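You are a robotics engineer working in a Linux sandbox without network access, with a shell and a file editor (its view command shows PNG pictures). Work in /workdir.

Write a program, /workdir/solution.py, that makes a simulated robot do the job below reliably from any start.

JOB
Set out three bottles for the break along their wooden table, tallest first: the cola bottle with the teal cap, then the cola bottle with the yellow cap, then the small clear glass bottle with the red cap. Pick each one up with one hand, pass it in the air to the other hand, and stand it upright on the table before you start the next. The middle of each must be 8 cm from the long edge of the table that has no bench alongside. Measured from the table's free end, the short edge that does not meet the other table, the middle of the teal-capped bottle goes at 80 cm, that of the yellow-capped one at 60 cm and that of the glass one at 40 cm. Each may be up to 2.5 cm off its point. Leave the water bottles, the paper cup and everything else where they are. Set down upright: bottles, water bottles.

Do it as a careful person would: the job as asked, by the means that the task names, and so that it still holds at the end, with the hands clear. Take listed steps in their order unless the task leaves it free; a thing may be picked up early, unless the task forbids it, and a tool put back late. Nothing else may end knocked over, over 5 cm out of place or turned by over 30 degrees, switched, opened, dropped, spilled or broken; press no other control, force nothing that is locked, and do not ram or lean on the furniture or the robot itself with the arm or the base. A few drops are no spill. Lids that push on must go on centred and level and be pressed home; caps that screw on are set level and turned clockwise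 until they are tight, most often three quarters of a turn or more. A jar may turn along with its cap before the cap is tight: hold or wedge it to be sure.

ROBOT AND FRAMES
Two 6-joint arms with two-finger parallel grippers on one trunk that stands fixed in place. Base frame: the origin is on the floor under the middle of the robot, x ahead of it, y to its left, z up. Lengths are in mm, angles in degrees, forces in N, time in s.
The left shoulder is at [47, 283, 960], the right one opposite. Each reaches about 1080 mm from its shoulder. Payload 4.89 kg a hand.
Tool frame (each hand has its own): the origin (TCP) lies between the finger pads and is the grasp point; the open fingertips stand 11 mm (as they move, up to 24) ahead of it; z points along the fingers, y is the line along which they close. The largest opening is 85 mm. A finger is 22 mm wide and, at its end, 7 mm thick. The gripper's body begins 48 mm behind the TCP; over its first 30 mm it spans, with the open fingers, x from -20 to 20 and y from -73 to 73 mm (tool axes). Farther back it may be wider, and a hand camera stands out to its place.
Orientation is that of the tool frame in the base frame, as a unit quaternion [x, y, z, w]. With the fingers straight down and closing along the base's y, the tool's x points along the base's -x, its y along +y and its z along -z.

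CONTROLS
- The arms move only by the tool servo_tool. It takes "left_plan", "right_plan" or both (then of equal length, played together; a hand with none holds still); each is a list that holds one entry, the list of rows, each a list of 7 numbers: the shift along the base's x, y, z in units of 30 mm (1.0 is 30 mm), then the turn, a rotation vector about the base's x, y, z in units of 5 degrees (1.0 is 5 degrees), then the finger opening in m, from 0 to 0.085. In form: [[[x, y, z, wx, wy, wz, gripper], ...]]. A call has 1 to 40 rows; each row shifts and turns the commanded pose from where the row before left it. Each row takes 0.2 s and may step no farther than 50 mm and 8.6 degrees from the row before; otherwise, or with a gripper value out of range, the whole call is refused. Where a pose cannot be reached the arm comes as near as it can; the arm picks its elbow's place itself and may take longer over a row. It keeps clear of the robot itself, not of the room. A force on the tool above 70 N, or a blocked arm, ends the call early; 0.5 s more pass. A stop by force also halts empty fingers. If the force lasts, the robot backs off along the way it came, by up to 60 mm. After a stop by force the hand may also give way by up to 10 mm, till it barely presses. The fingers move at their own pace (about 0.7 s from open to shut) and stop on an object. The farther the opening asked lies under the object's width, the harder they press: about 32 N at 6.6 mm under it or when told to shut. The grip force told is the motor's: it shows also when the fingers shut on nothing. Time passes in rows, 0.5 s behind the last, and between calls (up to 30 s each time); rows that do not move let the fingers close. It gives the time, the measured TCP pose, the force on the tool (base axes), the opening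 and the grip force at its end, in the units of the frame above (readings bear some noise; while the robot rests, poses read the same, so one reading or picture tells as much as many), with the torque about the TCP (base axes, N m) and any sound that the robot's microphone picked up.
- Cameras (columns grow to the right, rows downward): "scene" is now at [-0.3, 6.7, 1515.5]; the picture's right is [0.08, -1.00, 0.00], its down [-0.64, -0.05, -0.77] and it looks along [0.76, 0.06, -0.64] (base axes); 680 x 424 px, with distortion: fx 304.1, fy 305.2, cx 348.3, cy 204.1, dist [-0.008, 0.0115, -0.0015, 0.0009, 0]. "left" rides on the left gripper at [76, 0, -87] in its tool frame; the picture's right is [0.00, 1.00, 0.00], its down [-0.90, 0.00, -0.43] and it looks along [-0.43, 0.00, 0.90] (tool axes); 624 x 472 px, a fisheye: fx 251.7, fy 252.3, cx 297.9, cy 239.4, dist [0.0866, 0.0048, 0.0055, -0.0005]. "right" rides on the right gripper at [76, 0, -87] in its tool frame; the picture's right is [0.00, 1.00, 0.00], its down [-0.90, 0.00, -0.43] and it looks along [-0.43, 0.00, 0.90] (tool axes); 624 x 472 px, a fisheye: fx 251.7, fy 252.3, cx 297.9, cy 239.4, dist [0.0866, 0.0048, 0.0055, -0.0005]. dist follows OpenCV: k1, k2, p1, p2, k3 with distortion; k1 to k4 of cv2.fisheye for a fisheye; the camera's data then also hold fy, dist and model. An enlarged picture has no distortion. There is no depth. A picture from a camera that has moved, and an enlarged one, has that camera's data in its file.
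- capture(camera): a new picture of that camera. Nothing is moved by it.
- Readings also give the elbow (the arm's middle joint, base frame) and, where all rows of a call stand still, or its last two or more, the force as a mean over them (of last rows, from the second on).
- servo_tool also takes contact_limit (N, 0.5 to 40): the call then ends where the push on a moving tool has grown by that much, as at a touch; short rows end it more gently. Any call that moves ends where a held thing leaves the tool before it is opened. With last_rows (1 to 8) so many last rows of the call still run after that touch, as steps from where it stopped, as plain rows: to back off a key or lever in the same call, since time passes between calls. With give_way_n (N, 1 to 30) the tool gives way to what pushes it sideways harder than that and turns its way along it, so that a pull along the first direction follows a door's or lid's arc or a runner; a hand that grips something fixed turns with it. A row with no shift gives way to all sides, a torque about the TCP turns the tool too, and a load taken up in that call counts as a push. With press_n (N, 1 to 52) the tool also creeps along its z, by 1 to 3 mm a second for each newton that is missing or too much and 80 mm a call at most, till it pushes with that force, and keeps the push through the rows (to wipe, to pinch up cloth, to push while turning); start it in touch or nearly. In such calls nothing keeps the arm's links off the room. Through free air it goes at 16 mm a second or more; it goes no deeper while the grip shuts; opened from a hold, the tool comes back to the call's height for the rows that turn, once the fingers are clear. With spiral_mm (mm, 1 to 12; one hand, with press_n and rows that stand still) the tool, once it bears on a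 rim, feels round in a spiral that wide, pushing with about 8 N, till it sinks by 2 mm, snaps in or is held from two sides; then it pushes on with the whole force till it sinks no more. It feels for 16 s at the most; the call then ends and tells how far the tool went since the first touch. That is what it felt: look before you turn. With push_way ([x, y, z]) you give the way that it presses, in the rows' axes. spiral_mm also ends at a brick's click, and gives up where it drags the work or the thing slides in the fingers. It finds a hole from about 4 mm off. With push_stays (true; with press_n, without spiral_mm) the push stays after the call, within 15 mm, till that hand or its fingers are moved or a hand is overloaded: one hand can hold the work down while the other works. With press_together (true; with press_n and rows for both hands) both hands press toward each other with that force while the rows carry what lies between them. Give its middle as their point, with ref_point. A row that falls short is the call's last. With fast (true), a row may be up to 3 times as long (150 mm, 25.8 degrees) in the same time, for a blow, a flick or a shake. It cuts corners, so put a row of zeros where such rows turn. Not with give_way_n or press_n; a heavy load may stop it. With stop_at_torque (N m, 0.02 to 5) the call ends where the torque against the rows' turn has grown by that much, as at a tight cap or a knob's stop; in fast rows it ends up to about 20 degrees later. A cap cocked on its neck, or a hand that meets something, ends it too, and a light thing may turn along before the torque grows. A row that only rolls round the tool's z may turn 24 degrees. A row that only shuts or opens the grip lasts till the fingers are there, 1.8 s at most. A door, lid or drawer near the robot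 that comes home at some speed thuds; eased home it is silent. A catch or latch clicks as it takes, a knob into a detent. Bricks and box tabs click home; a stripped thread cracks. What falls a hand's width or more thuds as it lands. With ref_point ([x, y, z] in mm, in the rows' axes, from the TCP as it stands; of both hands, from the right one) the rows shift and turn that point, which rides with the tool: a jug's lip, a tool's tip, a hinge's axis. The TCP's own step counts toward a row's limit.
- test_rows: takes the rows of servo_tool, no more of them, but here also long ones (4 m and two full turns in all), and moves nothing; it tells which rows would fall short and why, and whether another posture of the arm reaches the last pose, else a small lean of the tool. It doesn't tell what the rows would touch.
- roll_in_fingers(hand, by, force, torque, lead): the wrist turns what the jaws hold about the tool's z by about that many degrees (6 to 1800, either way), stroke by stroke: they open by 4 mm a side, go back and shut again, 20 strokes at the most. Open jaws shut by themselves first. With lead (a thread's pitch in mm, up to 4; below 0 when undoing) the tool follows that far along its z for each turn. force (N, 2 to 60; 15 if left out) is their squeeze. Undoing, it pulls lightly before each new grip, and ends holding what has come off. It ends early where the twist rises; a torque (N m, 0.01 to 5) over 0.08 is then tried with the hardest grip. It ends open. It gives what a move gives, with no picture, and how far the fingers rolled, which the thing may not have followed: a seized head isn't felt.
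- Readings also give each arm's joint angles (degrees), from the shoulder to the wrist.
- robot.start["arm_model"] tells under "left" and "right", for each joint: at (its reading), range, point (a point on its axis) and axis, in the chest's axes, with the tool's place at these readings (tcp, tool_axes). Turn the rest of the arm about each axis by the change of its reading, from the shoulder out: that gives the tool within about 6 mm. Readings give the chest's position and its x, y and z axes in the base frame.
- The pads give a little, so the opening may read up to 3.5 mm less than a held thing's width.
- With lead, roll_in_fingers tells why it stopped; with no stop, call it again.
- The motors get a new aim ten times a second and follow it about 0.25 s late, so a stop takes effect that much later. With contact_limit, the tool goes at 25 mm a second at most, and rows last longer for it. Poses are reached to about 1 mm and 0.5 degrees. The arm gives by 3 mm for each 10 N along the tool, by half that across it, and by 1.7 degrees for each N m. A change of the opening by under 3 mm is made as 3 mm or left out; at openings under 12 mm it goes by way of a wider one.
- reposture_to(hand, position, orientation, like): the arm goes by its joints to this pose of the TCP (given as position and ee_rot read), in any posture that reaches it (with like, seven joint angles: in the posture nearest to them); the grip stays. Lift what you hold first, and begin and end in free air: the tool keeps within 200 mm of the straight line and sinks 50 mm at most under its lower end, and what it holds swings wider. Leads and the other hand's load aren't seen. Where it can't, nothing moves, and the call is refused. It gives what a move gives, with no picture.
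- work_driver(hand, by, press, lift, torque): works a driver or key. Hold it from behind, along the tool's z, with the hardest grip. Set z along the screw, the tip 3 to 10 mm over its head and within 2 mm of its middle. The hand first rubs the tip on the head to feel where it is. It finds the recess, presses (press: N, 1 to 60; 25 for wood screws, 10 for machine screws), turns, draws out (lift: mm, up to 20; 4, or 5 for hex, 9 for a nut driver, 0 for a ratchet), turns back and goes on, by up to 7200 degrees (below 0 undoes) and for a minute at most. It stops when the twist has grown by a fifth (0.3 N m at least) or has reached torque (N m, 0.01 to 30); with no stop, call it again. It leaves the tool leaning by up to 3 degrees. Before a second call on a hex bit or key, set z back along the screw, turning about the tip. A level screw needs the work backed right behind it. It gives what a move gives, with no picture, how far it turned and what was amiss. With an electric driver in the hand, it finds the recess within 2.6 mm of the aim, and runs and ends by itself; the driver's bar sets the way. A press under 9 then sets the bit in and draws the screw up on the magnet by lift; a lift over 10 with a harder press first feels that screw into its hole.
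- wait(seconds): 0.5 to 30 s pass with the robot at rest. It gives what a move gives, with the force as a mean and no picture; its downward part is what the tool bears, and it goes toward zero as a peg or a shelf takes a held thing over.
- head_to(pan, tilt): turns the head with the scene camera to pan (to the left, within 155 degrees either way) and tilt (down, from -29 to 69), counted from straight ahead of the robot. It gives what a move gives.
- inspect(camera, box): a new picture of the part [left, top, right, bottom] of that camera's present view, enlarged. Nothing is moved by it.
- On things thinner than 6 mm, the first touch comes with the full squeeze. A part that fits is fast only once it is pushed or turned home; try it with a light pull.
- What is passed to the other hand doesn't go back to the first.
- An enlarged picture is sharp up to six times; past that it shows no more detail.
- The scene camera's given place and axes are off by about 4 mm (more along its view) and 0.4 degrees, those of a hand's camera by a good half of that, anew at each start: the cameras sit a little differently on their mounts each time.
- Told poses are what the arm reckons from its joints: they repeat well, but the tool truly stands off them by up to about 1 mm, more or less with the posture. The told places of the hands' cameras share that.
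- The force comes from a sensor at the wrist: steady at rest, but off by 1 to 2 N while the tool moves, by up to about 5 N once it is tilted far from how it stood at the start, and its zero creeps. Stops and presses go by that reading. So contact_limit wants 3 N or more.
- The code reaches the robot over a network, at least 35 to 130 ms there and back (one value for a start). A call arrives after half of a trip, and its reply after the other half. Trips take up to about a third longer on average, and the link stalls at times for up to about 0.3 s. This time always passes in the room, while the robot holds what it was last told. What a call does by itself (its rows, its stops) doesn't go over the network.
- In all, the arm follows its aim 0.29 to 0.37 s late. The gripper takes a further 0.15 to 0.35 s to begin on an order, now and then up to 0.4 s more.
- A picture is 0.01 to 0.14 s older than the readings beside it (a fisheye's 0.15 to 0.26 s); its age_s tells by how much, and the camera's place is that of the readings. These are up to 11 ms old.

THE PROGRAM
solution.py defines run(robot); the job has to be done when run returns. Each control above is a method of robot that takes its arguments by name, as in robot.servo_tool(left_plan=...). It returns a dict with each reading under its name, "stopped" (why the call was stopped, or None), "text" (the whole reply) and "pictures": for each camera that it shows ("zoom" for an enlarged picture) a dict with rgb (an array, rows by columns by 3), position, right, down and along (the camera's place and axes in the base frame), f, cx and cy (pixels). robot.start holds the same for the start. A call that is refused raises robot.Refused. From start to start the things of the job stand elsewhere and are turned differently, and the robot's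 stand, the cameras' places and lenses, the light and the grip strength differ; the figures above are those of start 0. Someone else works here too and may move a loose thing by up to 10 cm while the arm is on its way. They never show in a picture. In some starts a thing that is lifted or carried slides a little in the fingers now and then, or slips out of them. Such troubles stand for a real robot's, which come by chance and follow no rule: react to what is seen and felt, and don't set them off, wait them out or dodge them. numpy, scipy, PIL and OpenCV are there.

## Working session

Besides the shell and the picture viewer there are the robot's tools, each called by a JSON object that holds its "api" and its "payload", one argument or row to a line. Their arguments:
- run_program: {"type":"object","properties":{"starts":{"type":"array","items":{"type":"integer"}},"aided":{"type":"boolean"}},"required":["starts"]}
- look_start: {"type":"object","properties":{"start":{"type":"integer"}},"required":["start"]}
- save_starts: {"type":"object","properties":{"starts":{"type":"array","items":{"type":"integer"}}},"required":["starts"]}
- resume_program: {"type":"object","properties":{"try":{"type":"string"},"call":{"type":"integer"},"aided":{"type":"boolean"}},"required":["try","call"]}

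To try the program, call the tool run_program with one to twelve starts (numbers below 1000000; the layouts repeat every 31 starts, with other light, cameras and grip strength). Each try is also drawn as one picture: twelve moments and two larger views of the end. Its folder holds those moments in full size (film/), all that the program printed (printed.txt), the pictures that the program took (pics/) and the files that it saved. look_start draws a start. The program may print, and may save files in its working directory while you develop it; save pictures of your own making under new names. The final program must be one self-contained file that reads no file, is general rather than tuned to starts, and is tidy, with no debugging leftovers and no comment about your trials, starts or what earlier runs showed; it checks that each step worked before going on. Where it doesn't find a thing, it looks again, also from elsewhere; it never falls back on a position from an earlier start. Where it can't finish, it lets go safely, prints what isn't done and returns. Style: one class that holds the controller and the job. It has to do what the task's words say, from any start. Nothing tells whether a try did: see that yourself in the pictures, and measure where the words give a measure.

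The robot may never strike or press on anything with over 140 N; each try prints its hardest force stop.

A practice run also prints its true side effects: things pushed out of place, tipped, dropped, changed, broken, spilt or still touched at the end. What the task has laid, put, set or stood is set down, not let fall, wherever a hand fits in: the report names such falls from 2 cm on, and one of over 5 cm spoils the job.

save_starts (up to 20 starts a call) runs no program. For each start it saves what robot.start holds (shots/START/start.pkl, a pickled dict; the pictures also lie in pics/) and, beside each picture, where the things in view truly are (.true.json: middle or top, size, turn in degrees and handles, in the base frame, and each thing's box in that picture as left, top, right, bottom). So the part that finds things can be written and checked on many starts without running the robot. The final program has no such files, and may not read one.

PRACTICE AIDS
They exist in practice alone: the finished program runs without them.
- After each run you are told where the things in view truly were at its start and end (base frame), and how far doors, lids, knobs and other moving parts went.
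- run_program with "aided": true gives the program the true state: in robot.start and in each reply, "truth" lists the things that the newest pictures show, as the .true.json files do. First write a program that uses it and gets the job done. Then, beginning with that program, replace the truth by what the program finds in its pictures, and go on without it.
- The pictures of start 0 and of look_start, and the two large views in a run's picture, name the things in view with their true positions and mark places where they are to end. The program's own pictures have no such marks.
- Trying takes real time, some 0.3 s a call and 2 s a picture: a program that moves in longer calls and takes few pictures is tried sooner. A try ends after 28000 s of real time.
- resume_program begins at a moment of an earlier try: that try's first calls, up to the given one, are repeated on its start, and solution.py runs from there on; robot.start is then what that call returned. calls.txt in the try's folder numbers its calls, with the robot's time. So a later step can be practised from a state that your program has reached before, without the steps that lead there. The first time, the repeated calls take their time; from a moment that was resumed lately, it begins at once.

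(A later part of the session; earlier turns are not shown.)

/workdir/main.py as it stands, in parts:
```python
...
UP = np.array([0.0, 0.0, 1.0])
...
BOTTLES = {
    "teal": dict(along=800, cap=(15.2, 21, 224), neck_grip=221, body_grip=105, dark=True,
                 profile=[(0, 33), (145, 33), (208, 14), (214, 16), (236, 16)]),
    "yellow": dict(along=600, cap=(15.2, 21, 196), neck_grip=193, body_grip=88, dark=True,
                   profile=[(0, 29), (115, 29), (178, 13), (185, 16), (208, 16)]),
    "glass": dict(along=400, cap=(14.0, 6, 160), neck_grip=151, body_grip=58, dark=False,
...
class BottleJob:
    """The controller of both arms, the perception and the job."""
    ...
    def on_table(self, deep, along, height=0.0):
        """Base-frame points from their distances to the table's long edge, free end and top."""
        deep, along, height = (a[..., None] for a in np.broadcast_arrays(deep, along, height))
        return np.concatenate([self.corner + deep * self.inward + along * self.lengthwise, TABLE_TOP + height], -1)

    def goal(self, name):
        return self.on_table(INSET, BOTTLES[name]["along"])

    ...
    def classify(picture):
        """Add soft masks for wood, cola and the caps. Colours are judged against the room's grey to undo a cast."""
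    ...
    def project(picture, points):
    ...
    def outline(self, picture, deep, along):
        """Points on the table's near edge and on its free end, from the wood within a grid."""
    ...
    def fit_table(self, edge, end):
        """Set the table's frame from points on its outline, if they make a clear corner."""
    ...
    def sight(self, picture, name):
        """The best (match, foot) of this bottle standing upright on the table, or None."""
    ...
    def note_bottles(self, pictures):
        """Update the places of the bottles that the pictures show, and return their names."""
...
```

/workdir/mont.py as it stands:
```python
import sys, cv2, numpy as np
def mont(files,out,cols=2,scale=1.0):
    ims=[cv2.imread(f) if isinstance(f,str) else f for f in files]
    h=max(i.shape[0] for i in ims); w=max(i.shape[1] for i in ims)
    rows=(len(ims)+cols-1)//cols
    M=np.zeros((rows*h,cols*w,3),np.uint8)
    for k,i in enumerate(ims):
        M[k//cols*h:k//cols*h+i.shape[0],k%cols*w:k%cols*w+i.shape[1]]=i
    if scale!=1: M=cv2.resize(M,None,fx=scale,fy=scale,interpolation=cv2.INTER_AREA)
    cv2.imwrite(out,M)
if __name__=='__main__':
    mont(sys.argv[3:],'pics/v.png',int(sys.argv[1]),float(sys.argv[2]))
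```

{"api": "run_program", "payload": {
  "starts": [67,68,69,70,71,73,74,75,76,77,78,80],
  "aided": true
}}

```text
start 67: the program ran to its end; ended at 206 s after 94 calls; force stops 0; side effects: none; picture: runs/014_start67/film.png
truly, at the start (base frame, mm): soda bottle middle [877.0, -98.0, 876.0], turned 173.0 degrees; far break table top [980.0, -430.0, 760.0], turned 0.0 degrees; soda bottle middle [961.0, 150.0, 862.0], turned 171.0 degrees; soda water bottle middle [868.0, 248.0, 842.0], turned -102.0 degrees
truly, at the end (base frame, mm): soda bottle middle [808.0, -131.0, 876.0], turned 129.0 degrees; far break table top [980.0, -430.0, 760.0], turned 0.0 degrees; soda bottle middle [813.0, 66.0, 862.0], turned 125.0 degrees; soda water bottle middle [807.0, 269.0, 842.0], turned 176.0 degrees; lid middle [990.0, -673.0, 1070.0], turned 0.0 degrees; large water bottle middle [990.0, -673.0, 916.0], turned 0.0 degrees; round loaf middle [844.0, -839.0, 799.0]
All three bottles are set out.

start 68: the program ran to its end; ended at 201 s after 94 calls; force stops 0; side effects: none; picture: runs/014_start68/film.png
truly, at the start (base frame, mm): soda bottle middle [825.0, 32.0, 876.0], turned 86.0 degrees; far break table top [980.0, -530.0, 760.0], turned 0.0 degrees; soda bottle middle [1039.0, 164.0, 862.0], turned -126.0 degrees; soda water bottle middle [896.0, 359.0, 842.0], turned 106.0 degrees; lid middle [825.0, 32.0, 988.0], turned 86.0 degrees; lid middle [1039.0, 164.0, 960.0], turned -126.0 degrees
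truly, at the end (base frame, mm): soda bottle middle [812.0, -240.0, 876.0], turned 24.0 degrees; far break table top [980.0, -530.0, 760.0], turned 0.0 degrees; soda bottle middle [814.0, -33.0, 862.0], turned 166.0 degrees; soda water bottle middle [815.0, 166.0, 842.0], turned 5.0 degrees; lid middle [990.0, -577.0, 1070.0], turned 0.0 degrees; lid middle [812.0, -240.0, 988.0], turned 24.0 degrees; large water bottle middle [990.0, -577.0, 916.0], turned 0.0 degrees
All three bottles are set out.

start 69: the program ran to its end; ended at 194 s after 94 calls; force stops 0; side effects: none; picture: runs/014_start69/film.png
truly, at the start (base frame, mm): soda bottle middle [950.0, 251.0, 876.0], turned -105.0 degrees; far break table top [1030.0, -480.0, 760.0], turned 0.0 degrees; soda bottle middle [1001.0, 352.0, 862.0], turned 10.0 degrees; soda water bottle middle [955.0, 499.0, 842.0], turned 146.0 degrees; lid middle [950.0, 251.0, 988.0], turned -105.0 degrees; lid middle [1001.0, 352.0, 960.0], turned 10.0 degrees
truly, at the end (base frame, mm): soda bottle middle [861.0, -179.0, 876.0], turned -177.0 degrees; far break table top [1030.0, -480.0, 760.0], turned 0.0 degrees; soda bottle middle [861.0, 23.0, 862.0], turned -48.0 degrees; soda water bottle middle [860.0, 221.0, 842.0], turned 41.0 degrees
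All three bottles are set out.

start 70: the program ran to its end; ended at 193 s after 94 calls; force stops 0; side effects: none; picture: runs/014_start70/film.png
truly, at the start (base frame, mm): soda bottle middle [1045.0, 151.0, 876.0], turned 95.0 degrees; far break table top [1030.0, -480.0, 760.0], turned 0.0 degrees; soda bottle middle [1085.0, 288.0, 862.0], turned -24.0 degrees; soda water bottle middle [815.0, 385.0, 842.0], turned -5.0 degrees
truly, at the end (base frame, mm): soda bottle middle [863.0, -184.0, 876.0], turned 50.0 degrees; far break table top [1030.0, -480.0, 760.0], turned 0.0 degrees; soda bottle middle [862.0, 20.0, 862.0], turned -96.0 degrees; soda water bottle middle [863.0, 217.0, 843.0], turned -103.0 degrees
All three bottles are set out.

start 71: the program ran to its end; ended at 193 s after 94 calls; force stops 0; side effects: none; picture: runs/014_start71/film.png
truly, at the start (base frame, mm): soda bottle middle [916.0, 85.0, 876.0], turned -162.0 degrees; far break table top [1030.0, -530.0, 760.0], turned 0.0 degrees; soda bottle middle [1071.0, 155.0, 862.0], turned 49.0 degrees; soda water bottle middle [975.0, 265.0, 842.0], turned 109.0 degrees; lid middle [916.0, 85.0, 988.0], turned -162.0 degrees
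truly, at the end (base frame, mm): soda bottle middle [859.0, -234.0, 876.0], turned 148.0 degrees; far break table top [1030.0, -530.0, 760.0], turned 0.0 degrees; soda bottle middle [860.0, -32.0, 862.0], turned -2.0 degrees; soda water bottle middle [860.0, 167.0, 842.0], turned 18.0 degrees; lid middle [1040.0, -590.0, 1070.0], turned 0.0 degrees
All three bottles are set out.

start 73: the program ran to its end; ended at 198 s after 94 calls; force stops 0; side effects: none; picture: runs/014_start73/film.png
truly, at the start (base frame, mm): soda bottle middle [947.0, -120.0, 876.0], turned 31.0 degrees; far break table top [1030.0, -530.0, 760.0], turned 0.0 degrees; soda bottle middle [1051.0, 128.0, 862.0], turned 113.0 degrees; soda water bottle middle [880.0, 181.0, 842.0], turned 26.0 degrees; lid middle [947.0, -120.0, 988.0], turned 31.0 degrees
truly, at the end (base frame, mm): soda bottle middle [859.0, -232.0, 876.0], turned -9.0 degrees; far break table top [1030.0, -530.0, 760.0], turned 0.0 degrees; soda bottle middle [858.0, -30.0, 862.0], turned 73.0 degrees; soda water bottle middle [861.0, 169.0, 842.0], turned -63.0 degrees; lid middle [1040.0, -693.0, 1070.0], turned 0.0 degrees
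All three bottles are set out.

start 74: the program ran to its end; ended at 204 s after 94 calls; force stops 0; side effects: none; picture: runs/014_start74/film.png
truly, at the start (base frame, mm): soda bottle middle [850.0, 163.0, 876.0], turned -34.0 degrees; far break table top [980.0, -530.0, 760.0], turned 0.0 degrees; soda bottle middle [1009.0, 252.0, 862.0], turned 52.0 degrees; soda water bottle middle [849.0, 421.0, 842.0], turned 2.0 degrees; lid middle [850.0, 163.0, 988.0], turned -33.0 degrees; lid middle [990.0, -500.0, 1070.0], turned 0.0 degrees
truly, at the end (base frame, mm): soda bottle middle [811.0, -236.0, 876.0], turned -105.0 degrees; far break table top [980.0, -530.0, 760.0], turned 0.0 degrees; soda bottle middle [810.0, -35.0, 862.0], turned -21.0 degrees; soda water bottle middle [811.0, 165.0, 842.0], turned -99.0 degrees; lid middle [990.0, -500.0, 1070.0], turned 0.0 degrees; lid middle [811.0, -236.0, 988.0], turned -105.0 degrees; large water bottle middle [990.0, -500.0, 916.0], turned 0.0 degrees
All three bottles are set out.

start 75: the program ran to its end; ended at 197 s after 94 calls; force stops 0; side effects: none; picture: runs/014_start75/film.png
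truly, at the start (base frame, mm): soda bottle middle [946.0, 178.0, 876.0], turned 95.0 degrees; far break table top [1030.0, -430.0, 760.0], turned 0.0 degrees; soda bottle middle [1048.0, 391.0, 862.0], turned -90.0 degrees; soda water bottle middle [917.0, 492.0, 842.0], turned 60.0 degrees; lid middle [946.0, 178.0, 988.0], turned 95.0 degrees; lid middle [1048.0, 391.0, 960.0], turned -90.0 degrees
truly, at the end (base frame, mm): soda bottle middle [862.0, -133.0, 876.0], turned 28.0 degrees; far break table top [1030.0, -430.0, 760.0], turned 0.0 degrees; soda bottle middle [862.0, 68.0, 862.0], turned -100.0 degrees; soda water bottle middle [864.0, 268.0, 842.0], turned 45.0 degrees
All three bottles are set out.

start 76: the program ran to its end; ended at 202 s after 94 calls; force stops 0; side effects: none; picture: runs/014_start76/film.png
truly, at the start (base frame, mm): soda bottle middle [882.0, 104.0, 876.0], turned 134.0 degrees; far break table top [1030.0, -480.0, 760.0], turned 0.0 degrees; soda bottle middle [1086.0, 256.0, 862.0], turned 104.0 degrees; soda water bottle middle [955.0, 316.0, 842.0], turned 77.0 degrees; lid middle [882.0, 104.0, 988.0], turned 134.0 degrees; lid middle [1086.0, 256.0, 960.0], turned 104.0 degrees
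truly, at the end (base frame, mm): soda bottle middle [859.0, -179.0, 876.0], turned 91.0 degrees; far break table top [1030.0, -480.0, 760.0], turned 0.0 degrees; soda bottle middle [856.0, 21.0, 862.0], turned 15.0 degrees; soda water bottle middle [858.0, 219.0, 842.0], turned -17.0 degrees; lid middle [1040.0, -564.0, 1070.0], turned 0.0 degrees
All three bottles are set out.

start 77: the program ran to its end; ended at 205 s after 95 calls; force stops 0; side effects: none; picture: runs/014_start77/film.png
truly, at the start (base frame, mm): soda bottle middle [963.0, 145.0, 876.0], turned -84.0 degrees; far break table top [1030.0, -530.0, 760.0], turned 0.0 degrees; soda bottle middle [1107.0, 318.0, 862.0], turned -52.0 degrees; soda water bottle middle [1009.0, 492.0, 842.0], turned 12.0 degrees; lid middle [963.0, 145.0, 988.0], turned -84.0 degrees
truly, at the end (base frame, mm): soda bottle middle [867.0, -227.0, 876.0], turned -138.0 degrees; far break table top [1030.0, -530.0, 760.0], turned 0.0 degrees; soda bottle middle [862.0, -27.0, 862.0], turned -129.0 degrees; soda water bottle middle [861.0, 170.0, 842.0], turned -96.0 degrees; lid middle [1040.0, -541.0, 1070.0], turned 0.0 degrees
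All three bottles are set out.

start 78: the program ran to its end; ended at 202 s after 94 calls; force stops 0; side effects: none; picture: runs/014_start78/film.png
truly, at the start (base frame, mm): soda bottle middle [931.0, 216.0, 876.0], turned 72.0 degrees; far break table top [1030.0, -480.0, 760.0], turned 0.0 degrees; soda bottle middle [989.0, 331.0, 862.0], turned -21.0 degrees; soda water bottle middle [940.0, 441.0, 842.0], turned -157.0 degrees; lid middle [931.0, 216.0, 988.0], turned 72.0 degrees; lid middle [989.0, 331.0, 960.0], turned -21.0 degrees
truly, at the end (base frame, mm): soda bottle middle [859.0, -181.0, 876.0], turned 8.0 degrees; far break table top [1030.0, -480.0, 760.0], turned 0.0 degrees; soda bottle middle [860.0, 20.0, 862.0], turned -94.0 degrees; soda water bottle middle [861.0, 219.0, 842.0], turned 101.0 degrees
All three bottles are set out.

start 80: the program ran to its end; ended at 200 s after 94 calls; force stops 0; side effects: none; picture: runs/014_start80/film.png
truly, at the start (base frame, mm): soda bottle middle [939.0, 70.0, 876.0], turned 49.0 degrees; far break table top [1030.0, -530.0, 760.0], turned 0.0 degrees; soda bottle middle [1059.0, 214.0, 862.0], turned -79.0 degrees; soda water bottle middle [860.0, 288.0, 842.0], turned 45.0 degrees; lid middle [939.0, 70.0, 988.0], turned 49.0 degrees
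truly, at the end (base frame, mm): soda bottle middle [863.0, -235.0, 876.0], turned 23.0 degrees; far break table top [1030.0, -530.0, 760.0], turned 0.0 degrees; soda bottle middle [861.0, -35.0, 862.0], turned -149.0 degrees; soda water bottle middle [862.0, 164.0, 842.0], turned -49.0 degrees; lid middle [1040.0, -551.0, 1070.0], turned 0.0 degrees
All three bottles are set out.
```

```bash
cd /workdir && cat > margins.py <<'E'
import re,glob,numpy as np
rows=[]
for f in sorted(glob.glob('runs/01[0234]*/log.txt')):
    L=[l for l in open(f).read().splitlines() if '|' in l]
    for i,l in enumerate(L):
        if 'lower<stand' in l and 'lower' not in L[i+1]:
            p=np.array(eval(re.search(r' [lr] (\[.*?\])',l)[1]),float)
            def T(l): return {n:np.array(v,float) for n,*v in re.findall(r' ([tyg]) (-?\d+),(-?\d+),(-?\d+) t(\d+)',l.split('|')[1])}
            t=T(l); n=min(t,key=lambda n:np.linalg.norm(t[n][:2]-p[:2])); e=T(L[i+3])
            if n in e: rows.append((n,f[5:-8],int(T(L[i-1]).get(n,[0,0,-1])[2]),int(t[n][3]),round(np.linalg.norm(t[n][:2]-p[:2])),round(np.linalg.norm(e[n][:2]-t[n][:2]))))
        if 'lower<stand' in l and 'lower' in L[i+1]: print(f,l[:130],'\n   ',L[i+1][:130])
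for n in 'tyg':
    R=[r for r in rows if r[0]==n]; A=np.array([r[2:] for r in R]); print(n,len(R),'height/tilt/off/walk min',A.min(0),'max',A.max(0),sorted(R,key=lambda r:-r[-1])[:3])
E
python3 margins.py; python3 stats.py 014; diff <(grep '|' runs/014_start77/log.txt | awk '{print $3}') <(grep '|' runs/014_start78/log.txt | awk '{print $3}')
```

```text
runs/013_start66/log.txt  78  151.8 lower<stand              l [883, -217, 882, -75, 20] w60.8 F1.9 | t 884,-219,17 t1 y 1011,51,0 t0 g 880,311,0 t0 stoppe 
     79  154.1 lower<stand              l [883, -216, 865, -75, 20] w60.8 F2.1 | t 884,-218,0 t0 y 1011,51,0 t0 g 880,311,0 t0 stopped
runs/014_start77/log.txt  86  188.7 lower<stand              r [862, 170, 821, 24, 20] w53.7 F1.3 | t 867,-227,0 t0 y 862,-27,0 t0 g 861,169,0 t1 stopped i 
     87  190.0 lower<stand              r [862, 170, 821, 24, 20] w53.7 F2.1 | t 867,-227,0 t0 y 862,-27,0 t0 g 860,169,0 t1 stopped i
t 47 height/tilt/off/walk min [17  0  0  0] max [56  3  5  5] [('t', '013_start64', 55, 2, 2, 5), ('t', '010_start13', 52, 3, 3, 4), ('t', '010_start15', 54, 2, 1, 4)]
y 47 height/tilt/off/walk min [52  0  0  0] max [56  2  8  3] [('y', '010_start15', 53, 2, 3, 3), ('y', '010_start19', 52, 1, 1, 3), ('y', '012_start42', 54, 2, 0, 3)]
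g 47 height/tilt/off/walk min [0 0 0 0] max [56  2  6  3] [('g', '012_start51', 53, 2, 2, 3), ('g', '010_start18', 54, 1, 1, 2), ('g', '013_start72', 53, 1, 3, 2)]
runs/014_start77/log.txt cap_drop (('left', 'glass'), (1.7), (5.4))
runs/014_start77/log.txt cap_drop (('left', 'glass'), (5.9), (5.9))
runs/014_start77/log.txt cap_drop (('left', 'glass'), (5.9), (5.8))
runs/014_start77/log.txt cap_drop (('left', 'glass'), (5.9), (5.8))
capdrop teal 60 [-3.6  -3.21 -2.4   0.4   1.2 ]
capdrop yellow 60 [-3.3  -2.92 -1.4   1.3   2.3 ]
capdrop glass 60 [-3.7  -2.1  -0.6   1.42  2.3 ]
sight ('glass', False) 64 [0.81 0.93 0.96] [-5.  1. 10.] [-6. -1.  4.]
sight ('teal', False) 68 [0.91 0.95 0.98] [-6.  3. 10.] [-9.  0.  5.]
sight ('yellow', False) 94 [0.86 0.92 0.97] [-8.  2.  9.] [-7. -0.  5.]
pass [18, 18, 22, 22, 24, 24, 25, 26, 26, 27, 27, 29, 29, 29, 29]
pick [38, 40, 42, 42, 43, 43, 44, 46, 47, 58, 59, 62, 64, 68, 82]
route [22, 27, 29, 30, 30, 30, 31, 31, 31, 31, 32, 32, 32, 33, 33]
56d55
< lower<stand
```

```bash
cd /workdir && cp main.py solution.py && grep -n -i "truth\|open(\|pickle\|start [0-9]\|trial\|debug\|imwrite" solution.py; grep -n "#" solution.py | grep -v -- "-----"; python3 - <<'E'
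import ast
t=ast.parse(open('solution.py').read())
src=open('solution.py').read()
import re
for n in ast.walk(t):
    if isinstance(n,ast.FunctionDef) and len(re.findall(r'\b'+n.name+r'\b',src))<2: print('unused',n.name)
for n in t.body:
    if isinstance(n,ast.Assign):
        for x in ast.walk(n.targets[0]):
            if isinstance(x,ast.Name) and len(re.findall(r'\b'+x.id+r'\b',src))<2: print('unused',x.id)
E
wc -l solution.py; md5sum solution.py
```

```text
17:# The arm's links and the gripper's largest opening.
19:# The table's height, depth and board thickness, and the row's distance from its edge.
21:# Height of a carried bottle over the table.
23:# Where a hand is clear (ahead, left, up) of a grip on a cap, and of one round a body.
25:# How far off its point a bottle may look when first stood, and after it has been put right.
29:# In the order of the job. along: from the free end. cap: radius, depth, height of its middle.
30:# neck_grip, body_grip: heights at which the hands take hold. profile: (height, radius).
54:        # The table's frame: its corner, the way across it and the way along it from the free end.
57:        # The middle of each bottle's base, and balls (x, y, z, radius) over the other things.
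60:        # The hand each bottle was passed to, and how each hand that is at a bottle gets clear of it.
299:        # Wood loses its warmth where it is overexposed.
347:        # From the robot's side the wood ends at the board's lower edge.
442:                # From close by, the cap's width tells its distance as well as its height does.
496:        # The cap has to show on both sides of the middle between the fingers.
unused __init__
725 solution.py
e520342f8e0b1cae768b550cc2b496af  solution.py
```

{"api": "run_program", "payload": {
  "starts": [21,22,23,24,25,26,27,28,29,30]
}}

```text
start 21: the program ran to its end; ended at 202 s after 95 calls; force stops 0; side effects: none; picture: runs/015_start21/film.png
truly, at the start (base frame, mm): soda bottle middle [929.0, 92.0, 876.0], turned -23.0 degrees; far break table top [1030.0, -530.0, 760.0], turned 0.0 degrees; soda bottle middle [1083.0, 326.0, 862.0], turned 108.0 degrees; soda water bottle middle [985.0, 352.0, 842.0], turned -81.0 degrees; lid middle [1040.0, -498.0, 1070.0], turned 0.0 degrees; lid middle [929.0, 92.0, 988.0], turned -23.0 degrees
truly, at the end (base frame, mm): soda bottle middle [865.0, -233.0, 876.0], turned -73.0 degrees; far break table top [1030.0, -530.0, 760.0], turned 0.0 degrees; soda bottle middle [861.0, -32.0, 862.0], turned 3.0 degrees; soda water bottle middle [863.0, 168.0, 842.0], turned 177.0 degrees
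All three bottles are set out.

start 22: the program ran to its end; ended at 205 s after 94 calls; force stops 0; side effects: none; picture: runs/015_start22/film.png
truly, at the start (base frame, mm): soda bottle middle [870.0, 146.0, 876.0], turned 69.0 degrees; far break table top [1030.0, -430.0, 760.0], turned 0.0 degrees; soda bottle middle [1072.0, 259.0, 862.0], turned -140.0 degrees; soda water bottle middle [1000.0, 366.0, 842.0], turned -91.0 degrees; lid middle [870.0, 146.0, 988.0], turned 69.0 degrees
truly, at the end (base frame, mm): soda bottle middle [857.0, -136.0, 876.0], turned 1.0 degrees; far break table top [1030.0, -430.0, 760.0], turned 0.0 degrees; soda bottle middle [859.0, 66.0, 862.0], turned -142.0 degrees; soda water bottle middle [859.0, 267.0, 842.0], turned -98.0 degrees
All three bottles are set out.

start 23: the program ran to its end; ended at 194 s after 94 calls; force stops 0; side effects: none; picture: runs/015_start23/film.png
truly, at the start (base frame, mm): soda bottle middle [823.0, 106.0, 876.0], turned -18.0 degrees; far break table top [980.0, -430.0, 760.0], turned 0.0 degrees; soda bottle middle [1034.0, 235.0, 862.0], turned -76.0 degrees; soda water bottle middle [830.0, 409.0, 842.0], turned -74.0 degrees; lid middle [823.0, 106.0, 988.0], turned -18.0 degrees; lid middle [1034.0, 235.0, 960.0], turned -76.0 degrees
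truly, at the end (base frame, mm): soda bottle middle [816.0, -133.0, 876.0], turned -85.0 degrees; far break table top [980.0, -430.0, 760.0], turned 0.0 degrees; soda bottle middle [811.0, 69.0, 862.0], turned -142.0 degrees; soda water bottle middle [810.0, 269.0, 842.0], turned -174.0 degrees; lid middle [990.0, -477.0, 1070.0], turned 0.0 degrees; round loaf middle [844.0, -839.0, 799.0]
All three bottles are set out.

start 24: the program ran to its end; ended at 193 s after 94 calls; force stops 0; side effects: none; picture: runs/015_start24/film.png
truly, at the start (base frame, mm): soda bottle middle [866.0, 139.0, 876.0], turned 153.0 degrees; far break table top [980.0, -430.0, 760.0], turned 0.0 degrees; soda bottle middle [962.0, 281.0, 862.0], turned -176.0 degrees; soda water bottle middle [800.0, 526.0, 842.0], turned -85.0 degrees; lid middle [962.0, 281.0, 960.0], turned -176.0 degrees; lid middle [866.0, 139.0, 988.0], turned 153.0 degrees
truly, at the end (base frame, mm): soda bottle middle [810.0, -129.0, 876.0], turned 120.0 degrees; far break table top [980.0, -430.0, 760.0], turned 0.0 degrees; soda bottle middle [812.0, 69.0, 862.0], turned 148.0 degrees; soda water bottle middle [807.0, 267.0, 842.0], turned 174.0 degrees; lid middle [990.0, -455.0, 1070.0], turned 0.0 degrees; round loaf middle [844.0, -839.0, 799.0]
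All three bottles are set out.

start 25: the program ran to its end; ended at 192 s after 94 calls; force stops 0; side effects: none; picture: runs/015_start25/film.png
truly, at the start (base frame, mm): soda bottle middle [951.0, -68.0, 876.0], turned 39.0 degrees; far break table top [1030.0, -430.0, 760.0], turned 0.0 degrees; soda bottle middle [1049.0, 146.0, 862.0], turned 83.0 degrees; soda water bottle middle [972.0, 317.0, 842.0], turned 18.0 degrees; lid middle [951.0, -68.0, 988.0], turned 39.0 degrees
truly, at the end (base frame, mm): soda bottle middle [856.0, -129.0, 876.0], turned -19.0 degrees; far break table top [1030.0, -430.0, 760.0], turned 0.0 degrees; soda bottle middle [860.0, 70.0, 862.0], turned 40.0 degrees; soda water bottle middle [859.0, 271.0, 842.0], turned 14.0 degrees; lid middle [1040.0, -604.0, 1070.0], turned 0.0 degrees
All three bottles are set out.

start 26: the program ran to its end; ended at 225 s after 111 calls; force stops 0; side effects: none; picture: runs/015_start26/film.png
truly, at the start (base frame, mm): soda bottle middle [922.0, 52.0, 876.0], turned -88.0 degrees; far break table top [1080.0, -480.0, 760.0], turned 0.0 degrees; soda bottle middle [1096.0, 262.0, 862.0], turned -156.0 degrees; soda water bottle middle [857.0, 420.0, 842.0], turned 138.0 degrees; lid middle [922.0, 52.0, 988.0], turned -87.0 degrees; lid middle [1096.0, 262.0, 960.0], turned -156.0 degrees
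truly, at the end (base frame, mm): soda bottle middle [909.0, -183.0, 876.0], turned -122.0 degrees; far break table top [1080.0, -480.0, 760.0], turned 0.0 degrees; soda bottle middle [912.0, 17.0, 862.0], turned 155.0 degrees; soda water bottle middle [910.0, 218.0, 842.0], turned 49.0 degrees
All three bottles are set out.

start 27: the program ran to its end; ended at 249 s after 126 calls; force stops 0; side effects: none; picture: runs/015_start27/film.png
truly, at the start (base frame, mm): soda bottle middle [869.0, 86.0, 876.0], turned 156.0 degrees; far break table top [980.0, -530.0, 760.0], turned 0.0 degrees; soda bottle middle [1011.0, 318.0, 862.0], turned 156.0 degrees; soda water bottle middle [902.0, 493.0, 842.0], turned 85.0 degrees; lid middle [869.0, 86.0, 988.0], turned 156.0 degrees; lid middle [990.0, -529.0, 1070.0], turned 0.0 degrees; large water bottle middle [990.0, -529.0, 916.0], turned 0.0 degrees
truly, at the end (base frame, mm): soda bottle middle [813.0, -235.0, 876.0], turned 93.0 degrees; far break table top [980.0, -530.0, 760.0], turned 0.0 degrees; soda bottle middle [811.0, -34.0, 862.0], turned 79.0 degrees; soda water bottle middle [812.0, 168.0, 842.0], turned -28.0 degrees; lid middle [990.0, -529.0, 1070.0], turned 0.0 degrees; lid middle [813.0, -235.0, 988.0], turned 93.0 degrees; large water bottle middle [990.0, -529.0, 916.0], turned 0.0 degrees
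glass bottle: the left hand was stopped on its way (stopped in row 7 (left hand): the held thing left the tool; the commanded pose is now the measured one)
All three bottles are set out.

start 28: the program ran to its end; ended at 192 s after 94 calls; force stops 0; side effects: none; picture: runs/015_start28/film.png
truly, at the start (base frame, mm): soda bottle middle [903.0, 47.0, 876.0], turned 75.0 degrees; far break table top [1030.0, -480.0, 760.0], turned 0.0 degrees; soda bottle middle [1058.0, 247.0, 862.0], turned -61.0 degrees; soda water bottle middle [889.0, 287.0, 842.0], turned -18.0 degrees; lid middle [1040.0, -475.0, 1070.0], turned 0.0 degrees; lid middle [903.0, 47.0, 988.0], turned 75.0 degrees; large water bottle middle [1040.0, -475.0, 916.0], turned 0.0 degrees; lid middle [1058.0, 247.0, 960.0], turned -61.0 degrees
truly, at the end (base frame, mm): soda bottle middle [868.0, -182.0, 876.0], turned 19.0 degrees; far break table top [1030.0, -480.0, 760.0], turned 0.0 degrees; soda bottle middle [857.0, 20.0, 862.0], turned -151.0 degrees; soda water bottle middle [857.0, 217.0, 842.0], turned -106.0 degrees
All three bottles are set out.

start 29: the program ran to its end; ended at 202 s after 94 calls; force stops 0; side effects: none; picture: runs/015_start29/film.png
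truly, at the start (base frame, mm): soda bottle middle [959.0, 129.0, 876.0], turned -135.0 degrees; far break table top [1080.0, -480.0, 760.0], turned 0.0 degrees; soda bottle middle [1098.0, 349.0, 862.0], turned 158.0 degrees; soda water bottle middle [1032.0, 548.0, 842.0], turned -16.0 degrees
truly, at the end (base frame, mm): soda bottle middle [911.0, -181.0, 876.0], turned -180.0 degrees; far break table top [1080.0, -480.0, 760.0], turned 0.0 degrees; soda bottle middle [910.0, 22.0, 862.0], turned 86.0 degrees; soda water bottle middle [914.0, 220.0, 842.0], turned -33.0 degrees
All three bottles are set out.

start 30: the program ran to its end; ended at 206 s after 94 calls; force stops 0; side effects: none; picture: runs/015_start30/film.png
truly, at the start (base frame, mm): soda bottle middle [968.0, -1.0, 876.0], turned -58.0 degrees; far break table top [980.0, -480.0, 760.0], turned 0.0 degrees; soda bottle middle [1001.0, 95.0, 862.0], turned 76.0 degrees; soda water bottle middle [933.0, 342.0, 842.0], turned -21.0 degrees
truly, at the end (base frame, mm): soda bottle middle [812.0, -182.0, 876.0], turned -155.0 degrees; far break table top [980.0, -480.0, 760.0], turned 0.0 degrees; soda bottle middle [805.0, 18.0, 862.0], turned 15.0 degrees; soda water bottle middle [808.0, 218.0, 842.0], turned -118.0 degrees; lid middle [990.0, -724.0, 1070.0], turned 0.0 degrees
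All three bottles are set out.
```

```bash
cd /workdir && python3 - <<'E'
import numpy as np
R={21:((1030,-530),(865,-233),(861,-32),(863,168)),22:((1030,-430),(857,-136),(859,66),(859,267)),23:((980,-430),(816,-133),(811,69),(810,269)),24:((980,-430),(810,-129),(812,69),(807,267)),25:((1030,-430),(856,-129),(860,70),(859,271)),26:((1080,-480),(909,-183),(912,17),(910,218)),27:((980,-530),(813,-235),(811,-34),(812,168)),28:((1030,-480),(868,-182),(857,20),(857,217)),29:((1080,-480),(911,-181),(910,22),(914,220)),30:((980,-480),(812,-182),(805,18),(808,218))}
for s,(c,*b) in R.items(): print(s,[round(float(np.hypot(p[0]-c[0]+170,p[1]-c[1]-1100+a)),1) for p,a in zip(b,(800,600,400))])
E
for s in 26 27; do echo == $s; awk '{printf "%s ", $0; if (NR%6==0) print ""}' runs/015_start$s/calls.txt | cut -c1-260 | head -0; cut -c1-60 runs/015_start$s/calls.txt | head -3; ls runs/015_start$s/pics | grep png | sed 's/.png//' | tr '\n' ' '; echo; done
```

```text
21 [5.8, 2.2, 3.6]
22 [6.7, 4.1, 3.2]
23 [6.7, 1.4, 1.0]
24 [1.0, 2.2, 4.2]
25 [4.1, 0.0, 1.4]
26 [3.2, 3.6, 2.0]
27 [5.8, 4.1, 2.8]
28 [8.2, 3.0, 4.2]
29 [1.4, 2.0, 4.0]
30 [2.8, 5.4, 2.8]
== 26
1 3.2 s servo_tool
2 4.4 s head_to
3 4.5 s capture
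000_left 000_right 000_scene 003_scene 005_left 006_right 009_scene 010_zoom 011_zoom 014_left 018_left 021_left 024_left 026_left 029_left 045_scene 046_zoom 047_zoom 049_right 053_right 057_right 066_scene 067_zoom 068_zoom 070_left 074_left 078_left 081_left 083_left 086_left 101_scene 102_zoom 103_zoom 105_left 109_left 112_left 115_left 117_left 120_left 134_scene 135_zoom 136_zoom 
== 27
1 3.5 s servo_tool
2 4.5 s head_to
3 4.7 s capture
000_left 000_right 000_scene 003_scene 005_left 006_right 009_scene 010_zoom 011_zoom 014_left 018_left 021_left 024_left 026_left 029_left 045_scene 046_zoom 047_zoom 049_right 052_right 056_right 059_right 069_scene 070_zoom 071_zoom 073_left 077_left 080_left 083_left 085_left 088_left 103_scene 104_zoom 105_zoom 107_left 111_left 118_scene 119_zoom 120_zoom 122_left 125_left 129_left 131_left 134_left 136_left 150_scene 151_zoom 152_zoom 
```

View /workdir/runs/015_start27/film.png

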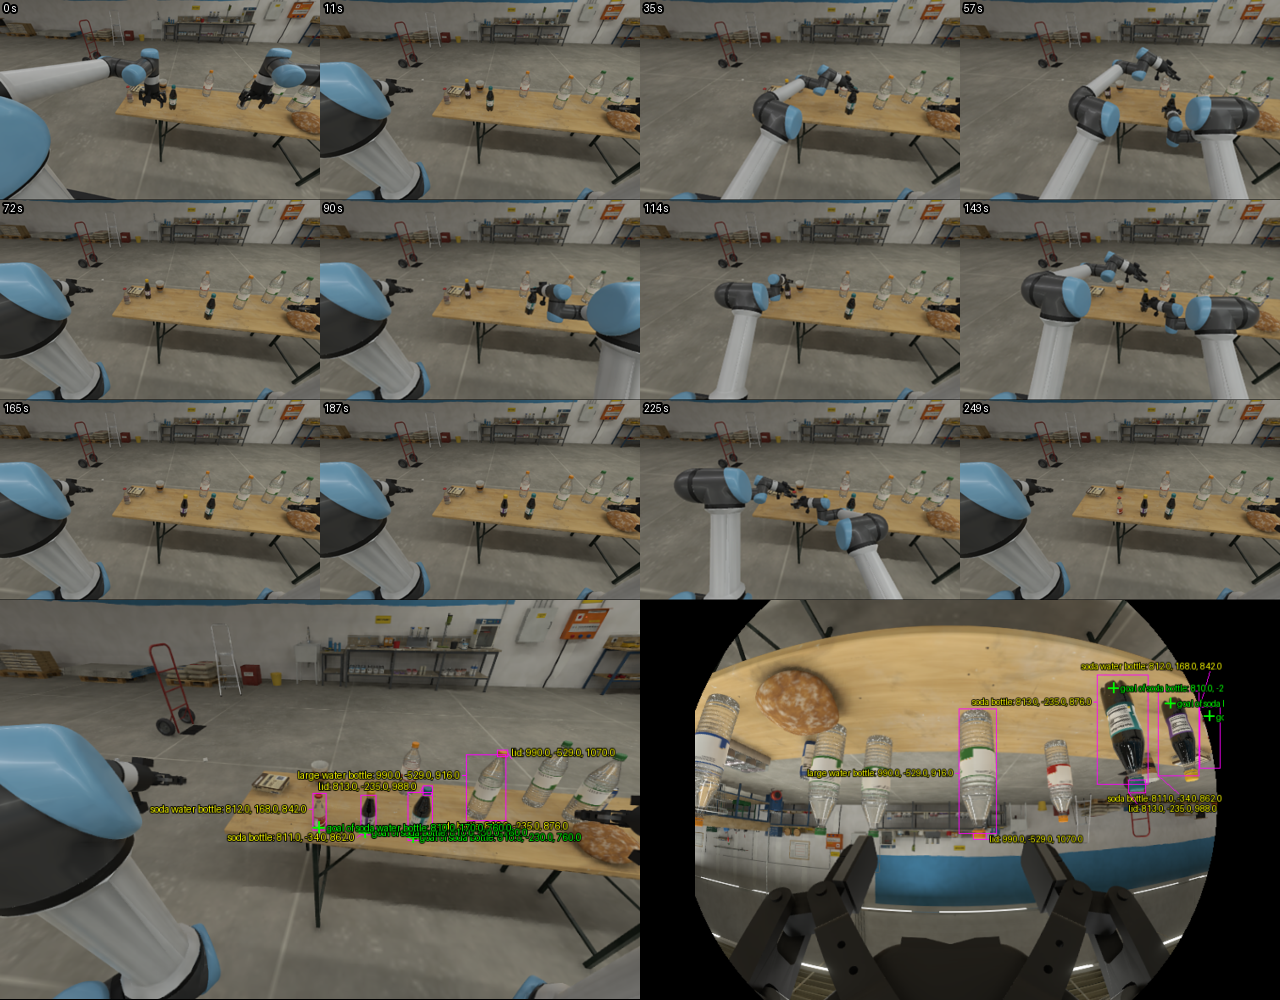

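```bash
cd /workdir && cat > chk.py <<'E'
import json,cv2,numpy as np
from main import *
from mont import mont
def load(f):
    p=json.load(open(f+'.json')); p={k:(np.array(v) if isinstance(v,list) else v) for k,v in p.items()}; p['rgb']=cv2.imread(f+'.png')[...,::-1].copy(); return p
ims=[]
for s,corner,names in ((26,(830,620),('047_zoom','049_right','068_zoom','136_zoom')),(27,(730,570),('047_zoom','049_right','071_zoom','152_zoom'))):
    j=BottleJob.__new__(BottleJob); j.corner=np.array(corner,float); j.inward=np.array([1.,0]); j.lengthwise=np.array([0,-1.])
    for n in names:
        p=load(f'runs/015_start{s}/pics/{n}'); c=j.classify(p); f=j.sight(c,'teal'); print(s,n,f and (round(f[0],2),np.round(f[1]-j.goal('teal'),1)))
        u=j.project(p,j.goal('teal')+200*UP).astype(int); im=p['rgb'][...,::-1].copy(); im[c['teal']>.5]//=np.uint8([1,1,1])
        m=np.zeros_like(im); m[c['teal']>.5]=(255,255,0)
        x,y=max(u[0]-110,0),max(u[1]-90,0); ims+=[im[y:y+200,x:x+220],m[y:y+200,x:x+220]]
mont(ims,'pics/v.png',8,1)
E
python3 chk.py
```

```text
26 047_zoom (np.float64(0.96), array([8.9, 4.5, 0. ]))
26 049_right (np.float64(0.95), array([11. , -2.4,  0. ]))
26 068_zoom (np.float64(0.96), array([2.9, 4.7, 0. ]))
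26 136_zoom (np.float64(0.96), array([2.9, 4.5, 0. ]))
27 047_zoom (np.float64(0.97), array([  9.5, -12.4,   0. ]))
27 049_right (np.float64(0.95), array([-0.6, -4.9,  0. ]))
27 071_zoom (np.float64(0.96), array([ 12.4, -13.1,   0. ]))
27 152_zoom (np.float64(0.96), array([ 12.4, -13. ,   0. ]))
```

View /workdir/pics/v.png

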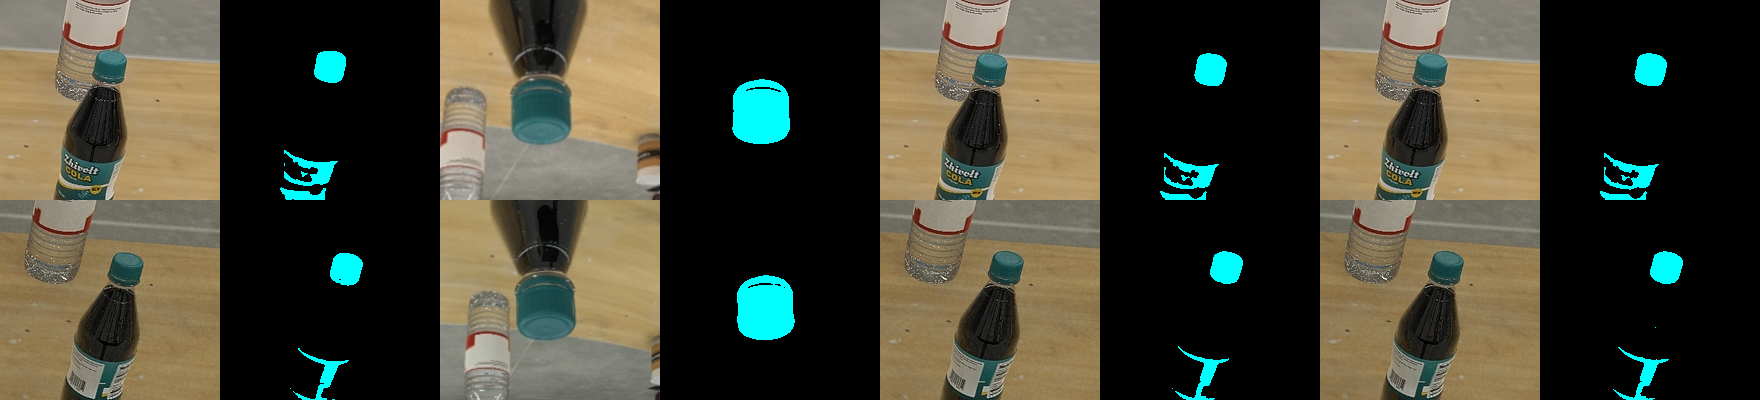

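```bash
cd /workdir && cat > chk2.py <<'E'
import json,cv2,numpy as np,glob,sys
from main import *
def load(f):
    p=json.load(open(f[:-4]+'.json')); p={k:(np.array(v) if isinstance(v,list) else v) for k,v in p.items()}; p['rgb']=cv2.imread(f)[...,::-1].copy(); return p
for run in sorted(glob.glob('runs/015*')+glob.glob('runs/014*')):
    j=BottleJob.__new__(BottleJob); j.corner=np.zeros(2); j.inward=np.array([1.,0]); j.lengthwise=np.array([0,-1.]); j.feet={}
    ft=[j.classify(load(f'{run}/pics/{n}.png')) for n in('003_scene','005_left','006_right')]
    j.fit_table(*j.outline(ft[0],np.arange(400,1600,4.),np.arange(-1400,700,4.)))
    marks=np.array([0,0,250]),np.array([0,800,0]); rough=j.on_table(*marks)
    e,n=j.outline(ft[1],np.arange(-80,260,2.),np.arange(-100,450,2.)); m,_=j.outline(ft[2],np.arange(-80,120,2.),np.arange(550,1050,2.))
    j.fit_table(np.vstack([e,m]),n); eye=ft[0]['position']; fix=Rotation.align_vectors(j.on_table(*marks)-eye,rough-eye)[0]
    Z=[load(f) for f in sorted(glob.glob(run+'/pics/*zoom.png'))[-2:]]
    for z in Z: z.update({k:fix.apply(z[k]) for k in('right','down','along')})
    j.note_bottles([j.classify(z) for z in Z])
    print(run[9:],np.round(j.corner),np.round(j.inward[1],3),np.round(fix.as_rotvec(degrees=True),2),*[np.round(j.feet[n]-j.goal(n))[:2] for n in BOTTLES])
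E
python3 chk2.py
```

```text
start67 [731. 668.] -0.005 [ 0.21  0.1  -0.14] [-4.  5.] [2. 0.] [-4.  1.]
start68 [733. 566.] -0.005 [-0.26  0.02 -0.28] [  5. -13.] [ 6. -3.] [ 8. -5.]
start69 [782. 622.] -0.001 [-0.06 -0.17 -0.3 ] [1. 4.] [1. 6.] [1. 4.]
start70 [780. 616.] 0.001 [ 0.13  0.16 -0.14] [ 8. -5.] [ 5. -1.] [ 6. -3.]
start71 [781. 567.] -0.003 [-0.04 -0.24  0.01] [-2.  3.] [-3.  4.] [-2.  2.]
start73 [779. 569.] -0.0 [ 0.28 -0.27  0.28] [ 4. -1.] [2. 2.] [4. 3.]
start74 [730. 564.] -0.001 [ 0.2   0.08 -0.35] [2. 2.] [-0.  2.] [0. 0.]
start75 [781. 667.] 0.0 [-0.3  -0.    0.14] [ 8. -0.] [6. 2.] [7. 2.]
start76 [780. 619.] -0.002 [-0.37 -0.12 -0.06] [ 5. -6.] [ 1. -4.] [ 1. -5.]
start77 [779. 569.] 0.006 [-0.44 -0.19  0.4 ] [9. 6.] [3. 6.] [1. 3.]
start78 [782. 619.] -0.004 [-0.23  0.14 -0.37] [ 6. -9.] [ 7. -5.] [ 8. -4.]
start80 [780. 563.] 0.001 [-0.25  0.42  0.01] [ 8. -3.] [ 4. -2.] [ 4. -4.]
start21 [782. 568.] -0.0 [-0.22 -0.11  0.46] [8. 2.] [3. 3.] [3. 2.]
start22 [778. 665.] -0.002 [-0.15  0.13 -0.07] [0. 1.] [1. 1.] [1. 1.]
start23 [727. 668.] 0.009 [0.22 0.09 0.5 ] [12. -3.] [4. 1.] [2. 2.]
start24 [728. 667.] 0.002 [ 0.04 -0.03  0.29] [-1.  5.] [2. 2.] [-3. -1.]
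start25 [782. 672.] -0.006 [0.3  0.24 0.08] [-3.  4.] [0. 2.] [-1.  3.]
start26 [829. 616.] 0.006 [-0.55 -0.22 -0.51] [ 9. -7.] [ 8. -4.] [ 3. -2.]
start27 [730. 567.] 0.001 [-0.55  0.05 -0.05] [ 13. -17.] [  9. -11.] [ 8. -6.]
start28 [775. 616.] 0.009 [-0.44 -0.23  0.08] [13.  0.] [-0.  3.] [-1. -0.]Traceback (most recent call last):
  File "/workdir/chk2.py", line 7, in <module>
    ft=[j.classify(load(f'{run}/pics/{n}.png')) for n in('003_scene','005_left','006_right')]
                   ~~~~^^^^^^^^^^^^^^^^^^^^^^^
  File "/workdir/chk2.py", line 4, in load
    p=json.load(open(f[:-4]+'.json')); p={k:(np.array(v) if isinstance(v,list) else v) for k,v in p.items()}; p['rgb']=cv2.imread(f)[...,::-1].copy(); return p
                ~~~~^^^^^^^^^^^^^^^^
FileNotFoundError: [Errno 2] No such file or directory: 'runs/015_start29/pics/003_scene.json'
```

```bash
cd /workdir && head -12 runs/015_start29/calls.txt; ls runs/015_start29/pics | grep png | head -9 | tr '\n' ' '; for s in 21 22 23 24 25 28 30; do ls runs/015_start$s/pics | grep png | sed -n 4,7p | tr '\n' ' '; echo; done; sed -n 3,5p runs/015_start28/calls.txt; diff <(cut -d' ' -f4- runs/015_start21/calls.txt) <(cut -d' ' -f4- runs/015_start22/calls.txt)
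```

```text
1 3.7 s servo_tool
2 5.0 s head_to
3 5.1 s capture
4 8.7 s servo_tool
5 8.8 s capture
6 9.0 s capture
7 12.5 s servo_tool
8 12.6 s capture
9 12.8 s inspect
10 13.0 s inspect
11 18.6 s servo_tool
12 18.7 s capture
000_left.png 000_right.png 000_scene.png 004_scene.png 006_left.png 007_right.png 010_scene.png 011_zoom.png 012_zoom.png 003_scene.png 005_left.png 006_right.png 009_scene.png 
003_scene.png 005_left.png 006_right.png 009_scene.png 
003_scene.png 005_left.png 006_right.png 009_scene.png 
003_scene.png 005_left.png 006_right.png 009_scene.png 
003_scene.png 005_left.png 006_right.png 009_scene.png 
003_scene.png 005_left.png 006_right.png 009_scene.png 
003_scene.png 005_left.png 006_right.png 009_scene.png 
3 4.5 s capture
4 8.0 s servo_tool
5 8.1 s capture
92d91
< servo_tool
```

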